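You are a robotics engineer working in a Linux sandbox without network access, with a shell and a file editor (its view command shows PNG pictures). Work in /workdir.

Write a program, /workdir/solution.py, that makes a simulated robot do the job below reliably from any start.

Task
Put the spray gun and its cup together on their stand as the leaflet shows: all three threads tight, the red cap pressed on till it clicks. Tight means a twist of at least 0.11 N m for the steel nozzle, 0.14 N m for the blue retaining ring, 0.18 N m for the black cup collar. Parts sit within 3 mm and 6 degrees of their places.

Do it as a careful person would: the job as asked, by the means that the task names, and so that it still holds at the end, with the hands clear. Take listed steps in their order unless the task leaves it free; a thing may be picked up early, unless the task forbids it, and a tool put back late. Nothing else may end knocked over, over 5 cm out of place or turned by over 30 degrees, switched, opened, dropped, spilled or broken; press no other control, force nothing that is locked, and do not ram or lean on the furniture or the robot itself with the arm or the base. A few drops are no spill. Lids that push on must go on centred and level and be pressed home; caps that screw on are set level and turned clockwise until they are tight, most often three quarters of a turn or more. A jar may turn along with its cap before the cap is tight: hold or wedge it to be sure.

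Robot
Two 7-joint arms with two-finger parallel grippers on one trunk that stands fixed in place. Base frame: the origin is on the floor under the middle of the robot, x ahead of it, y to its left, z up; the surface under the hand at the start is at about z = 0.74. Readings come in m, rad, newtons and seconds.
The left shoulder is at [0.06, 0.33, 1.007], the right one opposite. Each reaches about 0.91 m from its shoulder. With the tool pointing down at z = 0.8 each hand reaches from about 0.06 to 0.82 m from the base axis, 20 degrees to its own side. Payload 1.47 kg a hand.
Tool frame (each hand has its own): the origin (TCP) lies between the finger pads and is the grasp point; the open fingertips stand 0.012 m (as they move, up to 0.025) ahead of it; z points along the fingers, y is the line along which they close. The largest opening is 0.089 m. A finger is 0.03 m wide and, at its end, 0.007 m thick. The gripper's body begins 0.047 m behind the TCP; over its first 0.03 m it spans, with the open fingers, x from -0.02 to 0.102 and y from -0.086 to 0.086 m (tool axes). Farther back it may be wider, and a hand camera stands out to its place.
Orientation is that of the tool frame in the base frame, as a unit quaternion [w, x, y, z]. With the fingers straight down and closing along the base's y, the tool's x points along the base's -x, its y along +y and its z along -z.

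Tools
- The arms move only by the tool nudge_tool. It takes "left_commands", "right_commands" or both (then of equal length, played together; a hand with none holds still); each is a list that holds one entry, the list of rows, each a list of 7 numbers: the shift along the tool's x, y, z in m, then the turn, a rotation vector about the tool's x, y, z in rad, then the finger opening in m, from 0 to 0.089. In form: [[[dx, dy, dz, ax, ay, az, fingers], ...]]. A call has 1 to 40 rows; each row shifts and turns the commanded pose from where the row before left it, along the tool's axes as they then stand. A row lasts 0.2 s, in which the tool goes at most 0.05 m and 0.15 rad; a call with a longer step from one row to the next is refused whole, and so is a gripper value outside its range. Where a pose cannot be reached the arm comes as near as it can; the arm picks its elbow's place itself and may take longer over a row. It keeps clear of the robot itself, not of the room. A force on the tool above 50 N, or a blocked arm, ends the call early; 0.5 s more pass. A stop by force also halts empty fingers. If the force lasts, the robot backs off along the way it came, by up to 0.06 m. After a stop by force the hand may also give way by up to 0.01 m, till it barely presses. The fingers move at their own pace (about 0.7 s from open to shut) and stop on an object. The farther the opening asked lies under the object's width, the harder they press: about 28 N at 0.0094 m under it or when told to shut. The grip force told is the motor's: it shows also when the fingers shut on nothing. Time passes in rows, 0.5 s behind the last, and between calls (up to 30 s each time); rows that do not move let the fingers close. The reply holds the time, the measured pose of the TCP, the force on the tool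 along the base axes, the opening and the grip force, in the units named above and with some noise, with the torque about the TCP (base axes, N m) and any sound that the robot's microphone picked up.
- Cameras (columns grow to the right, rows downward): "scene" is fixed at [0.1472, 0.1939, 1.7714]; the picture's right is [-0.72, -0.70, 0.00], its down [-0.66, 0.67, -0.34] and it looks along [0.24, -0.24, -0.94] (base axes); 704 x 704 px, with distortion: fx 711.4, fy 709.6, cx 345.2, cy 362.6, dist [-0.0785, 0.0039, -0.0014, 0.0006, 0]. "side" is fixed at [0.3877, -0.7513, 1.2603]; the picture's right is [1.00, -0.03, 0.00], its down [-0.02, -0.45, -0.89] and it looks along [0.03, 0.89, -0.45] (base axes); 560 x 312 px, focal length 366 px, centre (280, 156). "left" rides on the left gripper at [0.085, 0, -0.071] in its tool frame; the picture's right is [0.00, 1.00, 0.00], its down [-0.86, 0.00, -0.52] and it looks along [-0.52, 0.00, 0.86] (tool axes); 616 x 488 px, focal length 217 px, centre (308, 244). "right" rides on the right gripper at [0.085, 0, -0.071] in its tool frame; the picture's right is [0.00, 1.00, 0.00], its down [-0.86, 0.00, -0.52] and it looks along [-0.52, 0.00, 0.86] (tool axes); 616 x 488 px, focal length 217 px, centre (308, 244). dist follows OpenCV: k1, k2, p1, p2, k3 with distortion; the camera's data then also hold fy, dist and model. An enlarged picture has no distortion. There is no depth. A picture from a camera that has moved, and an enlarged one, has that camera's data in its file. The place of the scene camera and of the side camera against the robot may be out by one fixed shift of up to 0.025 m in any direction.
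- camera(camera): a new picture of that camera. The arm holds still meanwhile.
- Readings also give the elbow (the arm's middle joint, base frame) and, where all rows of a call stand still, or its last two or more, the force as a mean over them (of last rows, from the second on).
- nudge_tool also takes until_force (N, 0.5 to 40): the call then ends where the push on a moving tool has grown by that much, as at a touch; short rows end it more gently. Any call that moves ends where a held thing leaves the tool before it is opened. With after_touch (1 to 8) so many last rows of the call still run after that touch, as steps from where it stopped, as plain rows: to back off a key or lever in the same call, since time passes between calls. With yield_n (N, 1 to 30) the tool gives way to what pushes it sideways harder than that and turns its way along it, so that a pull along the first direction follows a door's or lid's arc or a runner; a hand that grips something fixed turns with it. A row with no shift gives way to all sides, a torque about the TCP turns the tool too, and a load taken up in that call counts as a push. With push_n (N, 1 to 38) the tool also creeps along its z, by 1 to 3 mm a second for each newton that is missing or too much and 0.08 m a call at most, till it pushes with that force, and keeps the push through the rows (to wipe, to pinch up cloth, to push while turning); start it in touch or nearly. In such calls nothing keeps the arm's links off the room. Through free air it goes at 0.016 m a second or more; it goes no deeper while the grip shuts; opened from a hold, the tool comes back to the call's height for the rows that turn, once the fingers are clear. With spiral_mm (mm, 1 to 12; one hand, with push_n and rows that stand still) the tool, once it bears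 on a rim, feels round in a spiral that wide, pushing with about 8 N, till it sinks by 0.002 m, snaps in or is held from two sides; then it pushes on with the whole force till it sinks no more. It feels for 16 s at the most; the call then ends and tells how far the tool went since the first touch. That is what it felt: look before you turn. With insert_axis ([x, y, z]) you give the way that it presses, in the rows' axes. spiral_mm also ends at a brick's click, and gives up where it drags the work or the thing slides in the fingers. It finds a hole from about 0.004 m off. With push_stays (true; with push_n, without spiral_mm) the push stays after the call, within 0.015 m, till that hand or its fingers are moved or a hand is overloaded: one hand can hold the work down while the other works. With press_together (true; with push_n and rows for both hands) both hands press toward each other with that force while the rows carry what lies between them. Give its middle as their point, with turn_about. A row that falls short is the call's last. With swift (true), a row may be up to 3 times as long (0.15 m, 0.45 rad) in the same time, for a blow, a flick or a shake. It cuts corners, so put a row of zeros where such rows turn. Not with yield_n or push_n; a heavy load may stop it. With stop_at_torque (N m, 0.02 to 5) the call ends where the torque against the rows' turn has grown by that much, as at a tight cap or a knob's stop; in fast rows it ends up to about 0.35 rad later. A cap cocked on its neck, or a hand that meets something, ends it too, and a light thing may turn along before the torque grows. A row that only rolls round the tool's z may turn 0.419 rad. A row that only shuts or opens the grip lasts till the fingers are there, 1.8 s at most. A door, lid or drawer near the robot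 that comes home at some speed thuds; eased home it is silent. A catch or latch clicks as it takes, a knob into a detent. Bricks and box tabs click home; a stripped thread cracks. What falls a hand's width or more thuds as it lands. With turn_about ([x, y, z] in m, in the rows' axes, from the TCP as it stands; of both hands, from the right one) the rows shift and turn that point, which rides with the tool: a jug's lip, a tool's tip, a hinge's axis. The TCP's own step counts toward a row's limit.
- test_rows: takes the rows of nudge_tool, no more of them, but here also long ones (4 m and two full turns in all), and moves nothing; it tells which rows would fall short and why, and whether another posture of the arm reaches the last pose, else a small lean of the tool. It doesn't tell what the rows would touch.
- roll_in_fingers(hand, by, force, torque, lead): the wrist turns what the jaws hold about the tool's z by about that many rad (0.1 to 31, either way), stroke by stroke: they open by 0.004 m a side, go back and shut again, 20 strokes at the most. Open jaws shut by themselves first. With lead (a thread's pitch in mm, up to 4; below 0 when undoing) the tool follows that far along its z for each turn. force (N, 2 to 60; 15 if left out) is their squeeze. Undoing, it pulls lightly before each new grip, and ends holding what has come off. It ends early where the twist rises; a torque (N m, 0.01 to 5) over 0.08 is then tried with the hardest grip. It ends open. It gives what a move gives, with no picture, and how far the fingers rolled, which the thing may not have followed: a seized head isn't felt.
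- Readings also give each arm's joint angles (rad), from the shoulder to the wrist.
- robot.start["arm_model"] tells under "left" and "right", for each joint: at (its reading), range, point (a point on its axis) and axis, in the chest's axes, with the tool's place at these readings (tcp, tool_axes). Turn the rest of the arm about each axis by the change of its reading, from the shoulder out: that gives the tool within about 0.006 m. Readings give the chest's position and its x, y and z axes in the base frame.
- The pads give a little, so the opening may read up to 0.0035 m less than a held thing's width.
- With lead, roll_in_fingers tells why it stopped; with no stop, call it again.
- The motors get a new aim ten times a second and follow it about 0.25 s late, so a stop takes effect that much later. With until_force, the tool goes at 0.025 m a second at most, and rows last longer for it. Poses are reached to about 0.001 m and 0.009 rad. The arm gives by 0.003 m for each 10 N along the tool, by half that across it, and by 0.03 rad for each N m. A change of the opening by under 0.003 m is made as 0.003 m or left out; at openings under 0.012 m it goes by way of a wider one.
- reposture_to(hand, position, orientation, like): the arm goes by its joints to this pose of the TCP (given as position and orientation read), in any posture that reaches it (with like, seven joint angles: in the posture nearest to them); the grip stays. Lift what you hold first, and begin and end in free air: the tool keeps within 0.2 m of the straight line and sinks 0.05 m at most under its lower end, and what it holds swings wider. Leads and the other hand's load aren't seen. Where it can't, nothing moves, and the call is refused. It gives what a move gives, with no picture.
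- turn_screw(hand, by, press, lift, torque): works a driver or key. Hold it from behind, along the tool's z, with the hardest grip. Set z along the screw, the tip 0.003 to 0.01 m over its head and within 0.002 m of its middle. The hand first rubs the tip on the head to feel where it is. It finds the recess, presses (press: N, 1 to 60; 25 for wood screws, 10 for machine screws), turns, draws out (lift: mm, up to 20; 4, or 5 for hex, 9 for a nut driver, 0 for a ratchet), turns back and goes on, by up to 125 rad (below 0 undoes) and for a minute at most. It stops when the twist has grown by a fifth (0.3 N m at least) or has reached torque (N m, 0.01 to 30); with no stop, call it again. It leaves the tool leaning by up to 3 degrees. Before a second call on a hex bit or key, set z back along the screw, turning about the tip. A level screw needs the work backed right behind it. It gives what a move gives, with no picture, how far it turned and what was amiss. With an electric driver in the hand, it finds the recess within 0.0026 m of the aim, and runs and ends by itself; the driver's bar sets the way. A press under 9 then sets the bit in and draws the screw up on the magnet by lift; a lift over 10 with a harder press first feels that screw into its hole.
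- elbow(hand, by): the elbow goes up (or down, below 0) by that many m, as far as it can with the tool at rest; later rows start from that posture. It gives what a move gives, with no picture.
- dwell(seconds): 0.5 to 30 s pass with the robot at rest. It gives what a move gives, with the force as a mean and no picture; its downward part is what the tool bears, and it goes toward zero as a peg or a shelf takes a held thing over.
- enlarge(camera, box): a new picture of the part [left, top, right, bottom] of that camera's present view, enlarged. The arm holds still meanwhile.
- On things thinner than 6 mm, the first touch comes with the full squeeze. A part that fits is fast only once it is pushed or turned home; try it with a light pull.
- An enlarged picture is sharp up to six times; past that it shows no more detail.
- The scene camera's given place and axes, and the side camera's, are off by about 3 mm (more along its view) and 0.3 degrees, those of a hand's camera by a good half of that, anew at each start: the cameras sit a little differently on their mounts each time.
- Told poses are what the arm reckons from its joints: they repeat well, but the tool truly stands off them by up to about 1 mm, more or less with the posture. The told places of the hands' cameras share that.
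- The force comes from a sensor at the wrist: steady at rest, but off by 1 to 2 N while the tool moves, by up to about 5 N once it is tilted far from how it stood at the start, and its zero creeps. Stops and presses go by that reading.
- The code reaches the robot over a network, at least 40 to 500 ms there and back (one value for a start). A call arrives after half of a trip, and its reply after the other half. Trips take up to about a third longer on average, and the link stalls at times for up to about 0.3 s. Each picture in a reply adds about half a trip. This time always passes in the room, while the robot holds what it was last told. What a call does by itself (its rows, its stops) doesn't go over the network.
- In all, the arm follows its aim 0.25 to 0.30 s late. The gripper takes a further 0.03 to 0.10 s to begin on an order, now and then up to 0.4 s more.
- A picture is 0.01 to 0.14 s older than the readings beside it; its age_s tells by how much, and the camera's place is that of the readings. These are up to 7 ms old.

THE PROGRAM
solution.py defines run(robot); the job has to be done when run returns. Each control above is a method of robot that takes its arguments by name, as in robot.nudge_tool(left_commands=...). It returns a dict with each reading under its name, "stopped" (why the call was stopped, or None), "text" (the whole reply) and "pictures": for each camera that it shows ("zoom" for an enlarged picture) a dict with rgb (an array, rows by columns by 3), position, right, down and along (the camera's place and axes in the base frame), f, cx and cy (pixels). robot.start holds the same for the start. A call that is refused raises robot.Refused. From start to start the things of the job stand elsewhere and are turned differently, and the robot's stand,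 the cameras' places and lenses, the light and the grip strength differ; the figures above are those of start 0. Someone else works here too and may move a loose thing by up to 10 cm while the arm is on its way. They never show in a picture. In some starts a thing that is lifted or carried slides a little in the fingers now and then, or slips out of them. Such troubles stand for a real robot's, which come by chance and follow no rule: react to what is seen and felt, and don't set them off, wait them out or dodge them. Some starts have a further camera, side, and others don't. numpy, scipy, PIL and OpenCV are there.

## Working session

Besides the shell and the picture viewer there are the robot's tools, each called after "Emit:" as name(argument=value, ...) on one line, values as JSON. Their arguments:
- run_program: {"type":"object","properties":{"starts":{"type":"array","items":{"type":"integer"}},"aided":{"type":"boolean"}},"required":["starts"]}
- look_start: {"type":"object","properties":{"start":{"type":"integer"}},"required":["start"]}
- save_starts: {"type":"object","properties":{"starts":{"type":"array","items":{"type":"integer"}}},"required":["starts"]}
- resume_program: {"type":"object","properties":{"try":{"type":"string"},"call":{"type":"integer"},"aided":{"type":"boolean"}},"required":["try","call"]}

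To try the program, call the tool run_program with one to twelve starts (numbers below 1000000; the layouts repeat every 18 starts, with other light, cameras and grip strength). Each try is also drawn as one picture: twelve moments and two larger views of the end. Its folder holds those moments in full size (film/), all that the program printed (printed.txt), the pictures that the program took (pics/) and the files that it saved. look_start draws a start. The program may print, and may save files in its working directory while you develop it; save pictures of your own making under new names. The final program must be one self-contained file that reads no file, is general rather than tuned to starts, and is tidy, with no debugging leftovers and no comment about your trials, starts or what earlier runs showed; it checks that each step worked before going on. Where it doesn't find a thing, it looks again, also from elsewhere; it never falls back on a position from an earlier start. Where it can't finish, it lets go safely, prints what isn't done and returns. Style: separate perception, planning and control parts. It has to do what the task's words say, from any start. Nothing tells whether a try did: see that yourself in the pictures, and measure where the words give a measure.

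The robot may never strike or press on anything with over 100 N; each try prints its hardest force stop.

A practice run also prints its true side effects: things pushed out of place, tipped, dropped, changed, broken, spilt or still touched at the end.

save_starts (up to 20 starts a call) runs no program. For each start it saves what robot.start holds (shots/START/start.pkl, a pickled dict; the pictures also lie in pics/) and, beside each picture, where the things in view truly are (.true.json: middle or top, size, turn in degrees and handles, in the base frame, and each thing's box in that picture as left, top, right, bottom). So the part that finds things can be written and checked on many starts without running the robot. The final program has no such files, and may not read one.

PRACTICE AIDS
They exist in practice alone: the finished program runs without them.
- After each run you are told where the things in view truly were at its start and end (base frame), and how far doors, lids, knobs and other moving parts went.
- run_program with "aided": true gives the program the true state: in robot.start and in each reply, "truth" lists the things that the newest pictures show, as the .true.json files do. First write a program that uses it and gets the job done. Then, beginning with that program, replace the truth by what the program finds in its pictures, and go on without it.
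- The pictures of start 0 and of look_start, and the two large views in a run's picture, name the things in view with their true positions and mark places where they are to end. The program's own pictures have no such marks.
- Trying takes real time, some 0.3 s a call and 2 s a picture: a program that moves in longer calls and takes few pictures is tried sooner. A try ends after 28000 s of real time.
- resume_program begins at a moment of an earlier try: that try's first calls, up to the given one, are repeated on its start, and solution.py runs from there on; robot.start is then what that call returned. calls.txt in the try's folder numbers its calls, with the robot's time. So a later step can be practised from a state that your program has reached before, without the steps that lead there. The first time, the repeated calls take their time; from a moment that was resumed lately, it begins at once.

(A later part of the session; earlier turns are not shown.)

View /workdir/pics/g.png

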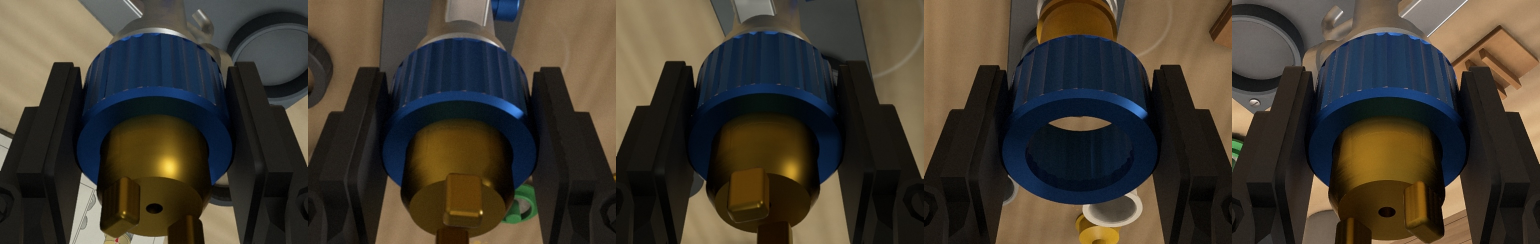

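```bash
cd /workdir; wc -l src/*.py; cat build.sh
```

```text
   214 src/a_geometry.py
   125 src/b_parts.py
   194 src/c_fitting.py
   235 src/d_survey.py
    92 src/d_tipped.py
   106 src/e_bench.py
    78 src/g_reach.py
   143 src/h_grasp.py
   177 src/i_righting.py
   165 src/k_arm.py
   640 src/m_job.py
  2169 total
#!/bin/bash
# build.sh [dev files...] : joins src into solution.py
cd /workdir; cat src/[a-y]_*.py "$@" > solution.py; python3 -m py_compile solution.py && wc -l solution.py
```

```bash
cd /workdir; sed -n 1,420p src/m_job.py
```

```text
# =============================================================================
# Control: moving about the bench and keeping track of it
# =============================================================================

SURVEY_PLACES = {"left": (0.49, 0.22, 1.15), "right": (0.49, -0.14, 1.15)}
SURVEY_SHIFTS = ((0, 0, 0), (0.04, 0.04, 0), (0.06, -0.04, 0), (-0.03, 0.02, 0))
INSPECTION_ROLLS = (1.2, np.pi, 2 * np.pi - 1.2)
SWING_SAG = 0.05
PARKING_PLACES = {"left": (0.33, 0.42, 1.08), "right": (0.33, -0.42, 1.08)}


@dataclass
class Load:
    """A part in a hand."""

    arm: Arm
    part: Part
    taken_at: Pose          # the tool's pose as the fingers closed
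    gripped: Pose           # the part's pose in the tool's frame at that time
    width: float
    marks: Marks = None
    slide: float = 0.0

    @property
    def held(self):
        return self.gripped * Pose(-UP * self.slide)

    @property
    def tips(self):
        return self.held.inward([0, 0, fingertip_lead(self.width)])[2]

    @property
    def pose(self):
        return self.arm.pose * self.held

    def tool_for(self, pose):
        return pose * self.held.inverse()

    def look(self):
        return self.arm.look_at(self.pose.outward(self.part.middle), self.part.size + 0.008)


class Station:
    """Both arms at the bench: they look it over, fetch parts and set them down."""

    def __init__(self, robot):
        self.link = Link(robot)
        self.arms = [Arm(self.link, side) for side in ("left", "right")]
        self.reaches = [arm.reach for arm in self.arms]
        self.survey_shifts = cycle(SURVEY_SHIFTS)
        self.bench = None
        self.homes = {}         # the gun and the seat, as each arm reckons them
        self.load = None
        self.doubted = {}       # parts that may not stand upright, with the places where they were last
        self.steepest = STEEPEST_RELEASE

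    # ---- moving about ----

    def cross(self, arm, goal, hang=0.025):
        """Go to a pose by way of the travel height. Straight moves let the elbow drift out; a swing brings it up."""
        def above(pose, level):
            return [arm.reach.drawn_in(pose.at_height(level))] if pose.origin[2] < level - 3 * MM else []

        far = norm((goal.origin - arm.pose.origin)[:2]) > 0.05
        swings = arm.elbow_is_out or max(goal.tilt, arm.pose.tilt) > STEEP_LEAN or (far and self.load is None)
        level = TRAVEL + hang + SWING_SAG * swings
        for pose in above(arm.pose, level):
            arm.move(pose)
        if swings:
            arm.swing([*above(goal, level), goal][0])
        arm.move(*above(goal, TRAVEL + hang), goal)

    def hover(self, arm, point, roll):
        self.cross(arm, arm.reach.drawn_in(arm.reach.pose([*point[:2], TRAVEL + 0.025], roll)))

    def park(self, arm):
        place = PARKING_PLACES[arm.side]
        if norm(arm.pose.origin - place) > 0.02:
            self.cross(arm, arm.reach.pose(place, np.clip(arm.roll, ROLLS[0], ROLLS[-1])))

    def other(self, arm):
        return self.arms[arm is self.arms[0]]

    def nearest_arm(self, point):
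        return min(self.arms, key=lambda arm: norm(arm.reach.shoulder - point))

    # ---- looking the bench over ----

    def overviews(self):
        """A picture of the whole bench from each hand; each time from other places."""
        shift = next(self.survey_shifts)
        for arm in sorted(self.arms, key=lambda arm: arm.pose.origin[2]):
            self.cross(arm, Pose(SURVEY_PLACES[arm.side], TOOL_DOWN).shifted(shift))
        return [Overview(arm.tiles()) for arm in self.arms]

    def calibrate(self, arm, overview):
        """Find the camera's error on its mount, and the gun and the seat, by looking at them from all round."""
        self.park(self.other(arm))
        gun, seat = self.bench.home("gun"), self.bench.home("seat")
        views = [(overview, GUN_HEAD), (overview, CUP_SEAT)]
        rolls = np.linspace(0.6, 2 * np.pi - 0.6, 4)
        for roll in rolls if arm.roll < np.pi else rolls[::-1]:
            self.hover(arm, (gun + seat) / 2, roll)
            views += [(arm.look_at(gun - 0.01 * UP, 0.03), GUN_HEAD), (arm.look_at(seat, 0.045), CUP_SEAT)]
        result = calibrate(views, gun, seat)
        if result is None:
            raise Trouble("the views of the stand do not agree")
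        arm.mount_error, (gun, seat) = result
        self.homes[arm] = {"gun": gun, "seat": seat}

    def map_bench(self):
        overviews = self.overviews()
        stand = find_stand(overviews)
        if stand is None:
            raise Trouble("the stand was not found")
        self.bench = Bench(stand)
        for arm, overview in zip(self.arms, overviews):
            self.calibrate(arm, overview)
            overview.camera = overview.corrected(arm.mount_error)
        gun, seat = (np.mean([self.homes[arm][name] for arm in self.arms], axis=0) for name in ("gun", "seat"))
        self.bench.stand = Pose(gun * [1, 1, 0], turn(UP * np.arctan2(*(seat - gun)[1::-1])))
        self.bench.survey(overviews, LEAFLET_ORDER)
        if len(self.bench.loose) < len(LEAFLET_ORDER):
            self.survey()

    def survey(self):
        upright = [part for part in LEAFLET_ORDER if not self.bench.is_on_stand(part) and part not in self.doubted]
        self.bench.survey(self.overviews(), upright)

    def doubt(self, part, place):
        self.bench.loose.pop(part, None)
        self.doubted[part] = place

    # ---- fetching a part ----

    def plan_grasp(self, part, foot, upright_only=False):
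        return plan_grasp(part, foot, self.bench.home(part.home), self.bench.obstacles(part), self.reaches,
                          [arm.roll for arm in self.arms], upright_only)

    def sight(self, arm, part, views, slack):
        """Add a close view of a loose part and correct its place by it."""
        foot = self.bench.loose.pop(part).origin
        views.append(arm.look_at(foot + part.middle, part.size + slack))
        fit = measure_part(views, part, Pose(foot), slack, self.bench.heights_for(part, foot), self.bench.solids_near(foot))
        if fit is None:
            self.doubted[part] = foot
            raise Trouble(f"the {part.name} is not where it was")
        self.bench.loose[part] = fit.pose
        return fit.pose.origin

    def arm_with(self, reach):
        return self.arms[self.reaches.index(reach)]

    def take(self, part, grasp=None):
        """Pick a loose part up and lift it to the travel height."""
        foot = self.bench.loose[part].origin
        grasp = grasp or self.with_room(part, foot, lambda: self.plan_grasp(part, foot))
        if grasp is None:
            self.doubt(part, foot)
            raise Trouble(f"there is no room for the fingers at the {part.name}")
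        arm = self.arm_with(grasp.reach)
        self.park(self.other(arm))
        arm.asked_opening = grasp.opening
        self.cross(arm, grasp.gate(foot))
        views = []
        arm.move(grasp.near(self.sight(arm, part, views, 0.012)))
        foot = self.sight(arm, part, views, 0.004)
        self.close_on(arm, grasp, Pose(foot, turn(UP * horn_heading(views, Pose(foot))) if part is AIR_CAP else None))
        del self.bench.loose[part]
        arm.move(arm.pose.shifted(UP * 0.015), grasp.near(foot).shifted(UP * 0.005), grasp.gate(foot))

    def with_room(self, part, point, plan):
        """Plan a hold on a part; if there is no room for the fingers, set the loose parts next to it aside."""
        gaps = {other: norm((pose.origin - point)[:2]) - other.shape.radius - part.size
                for other, pose in self.bench.loose.items() if other is not part}
        hold = plan()
        for other in sorted(gaps, key=gaps.get):
            grasp = hold is None and gaps[other] < 0.03 and self.plan_grasp(other, self.bench.loose[other].origin)
            if grasp:
                self.take(other, grasp)
                self.set_aside()
                hold = plan()
        return hold

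    def close_on(self, arm, grasp, pose):
        """Go down round a part from the near pose and grip it."""
        part, foot = grasp.part, pose.origin
        arm.settle(grasp.near(foot), 1.5 * MM)
        if not arm.feel(grasp.holding(foot), 8, 5 * MM):
            arm.settle(grasp.holding(foot), (0.35 if part.twist else 0.6) * MM)
        if norm(arm.pose.origin - grasp.holding(foot).origin) < 2 * MM:
            arm.set_opening(part.width - SQUEEZE)
        if not (arm.grips and part.fits_between(arm.opening)):
            arm.set_opening(grasp.opening)
            arm.move(grasp.near(foot))
            raise Trouble(f"the fingers did not close on the {part.name}")
        self.load = Load(arm, part, arm.pose, arm.pose.inverse() * pose, part.width)
        self.load.gripped.origin[1] = 0
        self.load.marks = Marks(self.load.look(), part.shape, self.load.pose)

    def check_grip(self):
        if not (self.load.arm.grips and self.load.part.fits_between(self.load.arm.opening)):
            raise Trouble(f"the {self.load.part.name} has slipped")

    def follow_slide(self):
        """See how far the held part has slid down in the fingers."""
        self.check_grip()
        slide, match = self.load.marks.slide(self.load.look())
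        if match < 0.22:
            raise Trouble(f"the {self.load.part.name} has turned in the fingers")
        self.load.slide = slide if abs(slide) > 0.8 * MM else 0.0
        if self.load.slide > (self.load.part.grip_top - self.load.part.tips) / 2:
            raise Trouble(f"the {self.load.part.name} has slid too far to hang straight")

    def regrip(self):
        """Take a part that has slid, and that now bears on something, at the usual height again."""
        arm, part = self.load.arm, self.load.part
        if self.load.slide > 1.5 * MM:
            arm.set_opening(part.width + 2 * FINGER_GAP)
            arm.settle(arm.pose.shifted(-UP * self.load.slide))
            arm.set_opening(part.width - SQUEEZE)
            self.load.slide = 0.0

    # ---- setting it down ----

    def carry(self, pose):
        hang = max(self.load.arm.pose.origin[2] - self.load.pose.origin[2], 0.025)
        self.cross(self.load.arm, self.load.tool_for(pose), hang)

    def let_go(self):
        """Open the hand and draw it clear of the part."""
        arm, part = self.load.arm, self.load.part
        arm.set_opening(part.width + 2 * FINGER_GAP)
        self.load = None
        arm.back_off(part.shape.height - part.tips + 0.016)

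    def set_aside(self):
        """Put the held part down on a free place of the bench, on its foot if the hand can turn it so far.

        If there is no such place, it goes back to where it was taken, and the hand leans less from then on.
        """
        load, arm, part = self.load, self.load.arm, self.load.part
        release = plan_release(part, load.held, load.width, self.steepest)
        obstacles = self.bench.obstacles()
        for spot in free_spots(part, self.bench, arm.reach):
            tool = plan_setting_down(part, load.held, release, spot, obstacles, arm.reach, arm.roll)
            if tool and self.plan_grasp(part, spot, upright_only=True):
                break
        else:
            tool, release = load.taken_at, replace(release, opening=load.width + 0.008, stands=False)
            self.steepest = max(self.steepest - 0.4, STEEP_LEAN)
        self.cross(arm, tool.shifted(UP * 0.025), max(release.height, 0.025))
        arm.feel(tool.shifted(-UP * 0.005), 3)
        arm.set_opening(release.opening)
        if release.stands:
            self.bench.loose[part] = Pose([*load.pose.origin[:2], BENCH])
        else:
            self.doubted[part] = load.pose.outward(part.middle)
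        self.load = None
        arm.move(arm.reach.drawn_in(arm.pose.shifted(UP * (part.shape.height + 0.02))))

    def empty_hand(self):
        """Put down what a hand holds after trouble; whether held or lost, it may have tipped."""
        load = self.load
        if load:
            if load.arm.grips:
                self.set_aside()
            self.doubt(load.part, load.pose.outward(load.part.middle))
            self.load = None

    # ---- standing a fallen part up ----

    def inspect(self, part, places):
        """The pose of a part that is near one of some places, in whatever attitude."""
        for place in places:
            arm = self.nearest_arm(place)
            self.park(self.other(arm))
            arm.asked_opening, views = 0.03, []
            for roll in INSPECTION_ROLLS[::1 if arm.roll < np.pi else -1]:
                self.hover(arm, place, roll)
                views.append(arm.look_at(place * [1, 1, 0] + UP * (BENCH + part.size), part.size + 0.03))
            pose = fit_anyhow(views, part, place, 0.02, self.bench.solids_near(place))
            if pose:
                self.bench.forget_clutter(pose.outward(part.middle), part.size + 0.012)
                return pose
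            self.bench.searched[part].append(place)
        raise Trouble(f"the {part.name} was not found")

    def pinch(self, part, pose, reach, tool, pinch):
        """Grip a fallen part and lift it off the bench."""
        arm, above = self.arm_with(reach), reach.drawn_in(tool.shifted(way_up(tool) * (2 * part.size + 0.01)))
        self.park(self.other(arm))
        arm.asked_opening = pinch.opening
        self.cross(arm, above)
        arm.settle(tool.shifted(way_up(tool) * 0.02))
        if not arm.feel(tool, 4, 4 * MM):
            arm.settle(tool, 0.6 * MM)
        if norm(arm.pose.origin - tool.origin) < 3 * MM:
            arm.set_opening(pinch.width - SQUEEZE)
        if arm.grips and abs(arm.opening - pinch.width) < 0.004:
            self.load = Load(arm, part, arm.pose, arm.pose.inverse() * pose, pinch.width)
        else:
            arm.set_opening(pinch.opening)
        arm.move(above)
        if self.load is None:
            raise Trouble(f"the fingers did not close on the fallen {part.name}")

    def draw_out(self, part, pose):
        """Roll a part out of a tight place under the shut fingertips."""
        plan = plan_drawing_out(part, pose, self.bench.obstacles(), self.reaches)
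        if plan is None:
            raise Trouble(f"there is no room for the fingers at the fallen {part.name}")
        reach, tool, stroke = plan
        arm = self.arm_with(reach)
        self.park(self.other(arm))
        arm.asked_opening = 0.0
        self.cross(arm, tool.shifted(UP * 0.015))
        if arm.feel(tool.shifted(-UP * 0.003), 3):
            arm.play(arm.rows([arm.pose.shifted(stroke)], 2 * MM) + arm.still(2), push_n=4)
        arm.move(arm.pose.shifted(UP * 0.02))
        return pose.outward(part.middle) + stroke / 2

    def stand_up(self, part):
        """Find a lost or doubted part, and turn and move it till it is seen to stand where it can be taken."""
        places = self.bench.places_to_search(part, self.doubted.pop(part, self.bench.home(part.home)))
        for _ in range(7):
            pose = self.inspect(part, places)
            middle = pose.outward(part.middle)
            standing = self.bench.standing(part, middle - part.middle)
            if pose.tilt < 0.09 and (part.reversible or pose.axes[2, 2] > 0) and self.plan_grasp(part, standing.origin):
                self.doubted.pop(part, None)
                self.bench.loose[part] = standing
                return
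            self.doubt(part, middle)
            hold = self.with_room(
                part, middle, lambda: plan_pinch(part, pose, self.bench.obstacles(), self.reaches, self.steepest))
            if hold:
                self.pinch(part, pose, *hold)
                self.empty_hand()
            else:
                self.doubt(part, self.draw_out(part, pose))
            places = [self.doubted[part]]
        raise Trouble(f"the {part.name} does not stand")


# =============================================================================
# Control: the job
# =============================================================================

ATTEMPTS = 7
COLLAR_STROKE = 1.8


def persist(step, recover=lambda: None):
    """Do a step; after trouble, recover and do it again, a few times."""
    for attempt in range(ATTEMPTS):
        try:
            if attempt:
                recover()
            return step()
        except Trouble as trouble:
            if attempt == ATTEMPTS - 1:
                raise
            print(f"Trying again: {trouble}.")


class Job(Station):
    """Puts the parts together."""

    def __init__(self, robot):
        super().__init__(robot)
        self.to_do = [f"fit the {part.name}" for part in LEAFLET_ORDER]

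    def assemble(self):
        persist(self.map_bench)
        for part in LEAFLET_ORDER:
            self.install(part)
            self.to_do.pop(0)

    def install(self, part):
        self.survey_shifts = cycle(SURVEY_SHIFTS)
        persist(lambda: self.fit(part), self.recover)
        if part is AIR_CAP:
            persist(self.align_horns)
        if part is COLLAR:
            persist(self.tighten_collar)

    def recover(self):
        self.empty_hand()
        self.survey()

    def retire(self):
        """Put down what is still held and draw both hands clear."""
        for step in [self.empty_hand] + [lambda arm=arm: self.park(arm) for arm in self.arms]:
            try:
                step()
            except Trouble as trouble:
                print(f"While clearing up: {trouble}.")

    # ---- bringing a part to its place ----

    def fetch(self, part):
        """Take a part in such a way that the hand can fit it; returns the pose in which it goes to its place."""
        for _ in range(2):
            if part not in self.bench.loose:
                self.stand_up(part)
            self.take(part)
            place = self.plan_fitting()
            if place:
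                return place
            self.set_aside()
        raise Trouble(f"the hand does not reach the place of the {part.name}")

    def fit(self, part):
        if not self.has_dropped_in(part):
            self.bring(part)
        self.bench.fitted.append(part)
```

```bash
cd /workdir; sed -n 420,640p src/m_job.py
```

```text
    def bring(self, part):
        place = self.fetch(part)
        arm = self.load.arm
        self.carry(place.at_height(self.bench.top_at(part.home) + 0.010))
        self.follow_slide()
        self.link.sounds.clear()
        self.lower(place)
        finishes = {NOZZLE: self.screw_on_gun, RING: self.screw_on_gun, COLLAR: self.run_collar_down, RED_CAP: self.press_on}
        if part in finishes:
            self.regrip()
        finishes.get(part, self.let_go)()
        if part is not SPRING and not self.sits(arm, part):
            raise Trouble(f"the {part.name} does not sit in its place")

    def plan_fitting(self):
        """The pose in which the held part goes to its place; None if the hand cannot bring it there as it holds it."""
        arm, part = self.load.arm, self.load.part
        if arm.pose.tilt > 0.05:
            return None
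        foot = self.homes[arm][part.home] + UP * max(part.rest, part.room - self.load.tips)
        options = {"sweep": COLLAR_STROKE} if part is COLLAR else {}
        if part is AIR_CAP:
            options = {"headings": self.bench.stand_heading + np.array([0, np.pi])}
        rise = self.bench.top_at(part.home) + 0.010 - foot[2]
        return plan_placing(part, self.load.held, foot, self.bench.obstacles(), arm.reach, arm.roll, rise, **options)

    def lower(self, place):
        """Lower the held part, which hangs over its place, till it bears on what takes it or the fingers have no room."""
        load, arm, part = self.load, self.load.arm, self.load.part
        home = self.homes[arm][part.home][2]
        bears = home + (part.entry if part.twist else part.rest)
        arm.settle(load.tool_for(place.at_height(self.bench.top_at(part.home) + 0.004)))
        for _ in range(3):
            lowest = home + part.room - load.tips
            if arm.feel(load.tool_for(place.at_height(max(bears - 0.003, lowest))), 5):
                self.follow_slide()
            self.check_grip()
            if load.pose.origin[2] < max(bears, lowest) + 0.0025:
                return
            arm.play(arm.still(3), push_n=6, spiral_mm=3)
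            place = load.pose
        raise Trouble(f"the {part.name} does not go on")

    def has_dropped_in(self, part):
        """A part that was lost right over its place may have fallen into it; one that needs fastening is taken again."""
        home = self.bench.home(part.home)
        if part is SPRING or part not in self.doubted or norm((self.doubted[part] - home)[:2]) > 0.012:
            return False
        arm = self.nearest_arm(home)
        self.park(self.other(arm))
        self.hover(arm, home, 0.6)
        sits = self.sits(arm, part)
        if sits and (part.twist or part is RED_CAP):
            self.bench.loose[part] = self.bench.place_of(part)
        return sits and part not in self.bench.loose

    def sits(self, arm, part):
        """See whether a part sits in its place, if need be from several sides. The needle's height shows the spring's."""
        self.bench.loose.pop(part, None)
        self.doubted.pop(part, None)
        place = Pose(self.homes[arm][part.home] + UP * part.rest)
        for roll in (None, 1.5, np.pi, 4.8):
            if roll:
                self.hover(arm, place.origin, roll)
            view = arm.look_at(place.outward(part.middle), max(part.size + 0.012, 0.03))
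            rise, support = height_on_axis(view, part, place, self.bench.solids_near(place.origin))
            if support > 0.4 and abs(rise) < 3.3 * MM:
                return True
        if support > 0.5:
            self.bench.loose[part] = place.shifted(UP * rise)
        else:
            self.doubted[part] = place.origin
        return False

    def align_horns(self):
        """Turn the air cap on the gun till its horns lie along the stand."""
        self.load = None
        grasp = self.plan_grasp(AIR_CAP, self.bench.place_of(AIR_CAP).origin, upright_only=True)
        if grasp is None:
            raise Trouble("there is no room for the fingers at the air cap")
        arm = self.arm_with(grasp.reach)
        place = Pose(self.homes[arm]["gun"] + UP * AIR_CAP.rest)
        self.park(self.other(arm))
        arm.asked_opening = grasp.opening
        self.cross(arm, grasp.near(place.origin))
        for _ in range(4):
            view = arm.look_at(place.outward(AIR_CAP.middle), 0.03)
            error = wrap(horn_heading([view], place) - self.bench.stand_heading, np.pi)
            if abs(error) < np.radians(2.5):
                return
            self.close_on(arm, grasp, place)
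            arm.move(Pose(place.origin, turn(-UP * error)) * Pose(-place.origin) * arm.pose)
            self.let_go()
        raise Trouble("the air cap's horns do not lie along the stand")

    # ---- the threads on the gun ----

    def roll_on(self, angle, torque):
        """Turn the held part in the fingers; tells how far, and whether the twist rose to the torque."""
        arm = self.load.arm
        reply = self.link.call("roll_in_fingers", hand=arm.side, by=angle, force=20, lead=PITCH / MM, torque=torque)
        arm.asked_opening = self.load.part.width + 2 * FINGER_GAP
        return reply["fingers rolled"], "torque asked" in (reply["stopped"] or "")

    def screw_on_gun(self):
        arm, part = self.load.arm, self.load.part
        turned, tight = 0.0, False
        for _ in range(4):
            rolled, tight = self.roll_on(max(THREAD_TURN + 2 - turned, 2), 1.3 * part.twist)
            turned += rolled
            if tight:
                break
        for _ in range(2):
            tight |= self.roll_on(0.6, 1.9 * part.twist)[1]
        if not tight or turned < THREAD_TURN - 3:
            self.link.call("roll_in_fingers", hand=arm.side, by=-turned - 1, force=20, lead=-PITCH / MM)
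            arm.set_opening(part.width - SQUEEZE)
            raise Trouble(f"the {part.name} did not screw home")
        self.let_go()

    # ---- the collar ----

    def run_collar_down(self):
        """Spin the collar down its thread, pressing a little so that the cup stays behind."""
        def rows(count, opening, advance=0.0, angle=0.0):
            return [[0, 0, advance / count, 0, 0, angle / count, opening]] * count

        arm, press, lead = self.load.arm, 0.002, PITCH * COLLAR_STROKE / (2 * np.pi)
        shut, clear = COLLAR.width - 0.007, COLLAR.width + 0.008
        forth = rows(1, shut) + rows(1, shut, press) + rows(6, shut, angle=COLLAR_STROKE) + rows(1, shut, lead - press)
        back = rows(1, shut) + rows(1, clear) + rows(5, clear, angle=-COLLAR_STROKE) + rows(1, clear)
        for stroke in range(int(THREAD_TURN / COLLAR_STROKE) + 2):
            if arm.play(back + forth if stroke else forth):
                break
        self.let_go()

    def tighten_collar(self):
        """One hand holds the cup while the other turns the collar tight."""
        turner = self.nearest_arm(self.bench.home("seat"))
        holder = self.other(turner)
        hold = plan_cup_hold(self.bench.stand, self.homes[holder]["seat"])
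        before = hold.shifted(-hold.axes[:, 2] * 0.055)
        self.park(turner)
        holder.asked_opening = CUP.width + 0.018
        self.cross(holder, before)
        try:
            if holder.feel(hold, 6, 5 * MM):
                raise Trouble("the fingers met something at the cup")
            holder.set_opening(CUP.width - 0.008)
            self.turn_collar(turner, holder, hold)
        finally:
            holder.set_opening(CUP.width + 0.018)
            holder.move(before)
            self.park(holder)

    def turn_collar(self, turner, holder, hold):
        collar = self.homes[turner]["seat"] + UP * COLLAR.rest
        grips = [plan_collar_hold(hold, collar, angle) for angle in np.arange(-0.35, 0.36, 0.07)]
        above = grips[0].shifted(-grips[0].axes[:, 2] * 0.045)
        turner.asked_opening = COLLAR.width + 0.010
        self.cross(turner, above)
        try:
            if turner.feel(grips[0], 6, 5 * MM):
                raise Trouble("the fingers met something at the collar")
            if not any(self.collar_stroke(turner, holder, grips) for _ in range(30)):
                raise Trouble("the collar did not get tight")
        finally:
            turner.set_opening(COLLAR.width + 0.010)
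            turner.move(above)
            self.park(turner)

    def collar_stroke(self, turner, holder, grips):
        """Turn the collar through the grips step by step; tells whether both wrists felt it get tight."""
        turner.asked_opening = COLLAR.width + 0.010
        turner.play(turner.still(2))
        turner.move(grips[0])
        unloaded, twists = turner.twist - holder.twist, [0.0]
        turner.set_opening(0)
        for grip, next_grip in zip(grips, grips[1:]):
            move = grip.inverse() * next_grip
            turner.play([[*move.origin.tolist(), *turn_vector(move.axes).tolist(), 0]])
            twists.append((turner.twist - holder.twist - unloaded) / 2)
            if min(twists[-2:]) > 1.6 * COLLAR.twist:
                return True
        return False

    # ---- the red cap ----

    def push_till_click(self, arm, forces):
        for force in forces:
            if not self.link.heard_click:
                arm.play(arm.still(8), push_n=force)
        return self.link.heard_click

    def press_on(self):
        """Press the cap till it clicks: first in the grip and, if that is too weak, with the fingertips on its top."""
        arm, cap = self.load.arm, self.load.pose
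        arm.set_opening(0)
        clicked = self.push_till_click(arm, (11, 14))
        self.let_go()
        if not clicked:
            arm.set_opening(0)
            on_top = Pose(cap.origin + UP * (RED_CAP.shape.height + fingertip_lead(0)), arm.pose.axes)
            arm.move(on_top.shifted(UP * 0.006))
            arm.feel(on_top.shifted(-UP * 0.003), 4)
            clicked = self.push_till_click(arm, (18, 25, 32))
            arm.back_off(0.015)
        if not clicked:
            self.bench.loose[RED_CAP] = Pose(cap.origin)
            raise Trouble("the red cap did not click")


def run(robot):
    job = Job(robot)
    try:
        job.assemble()
    except Trouble as trouble:
        print(f"Giving up: {trouble}.")
    job.retire()
    print(f"Not done: {', '.join(job.to_do)}." if job.to_do else "The gun and its cup are assembled.")
```

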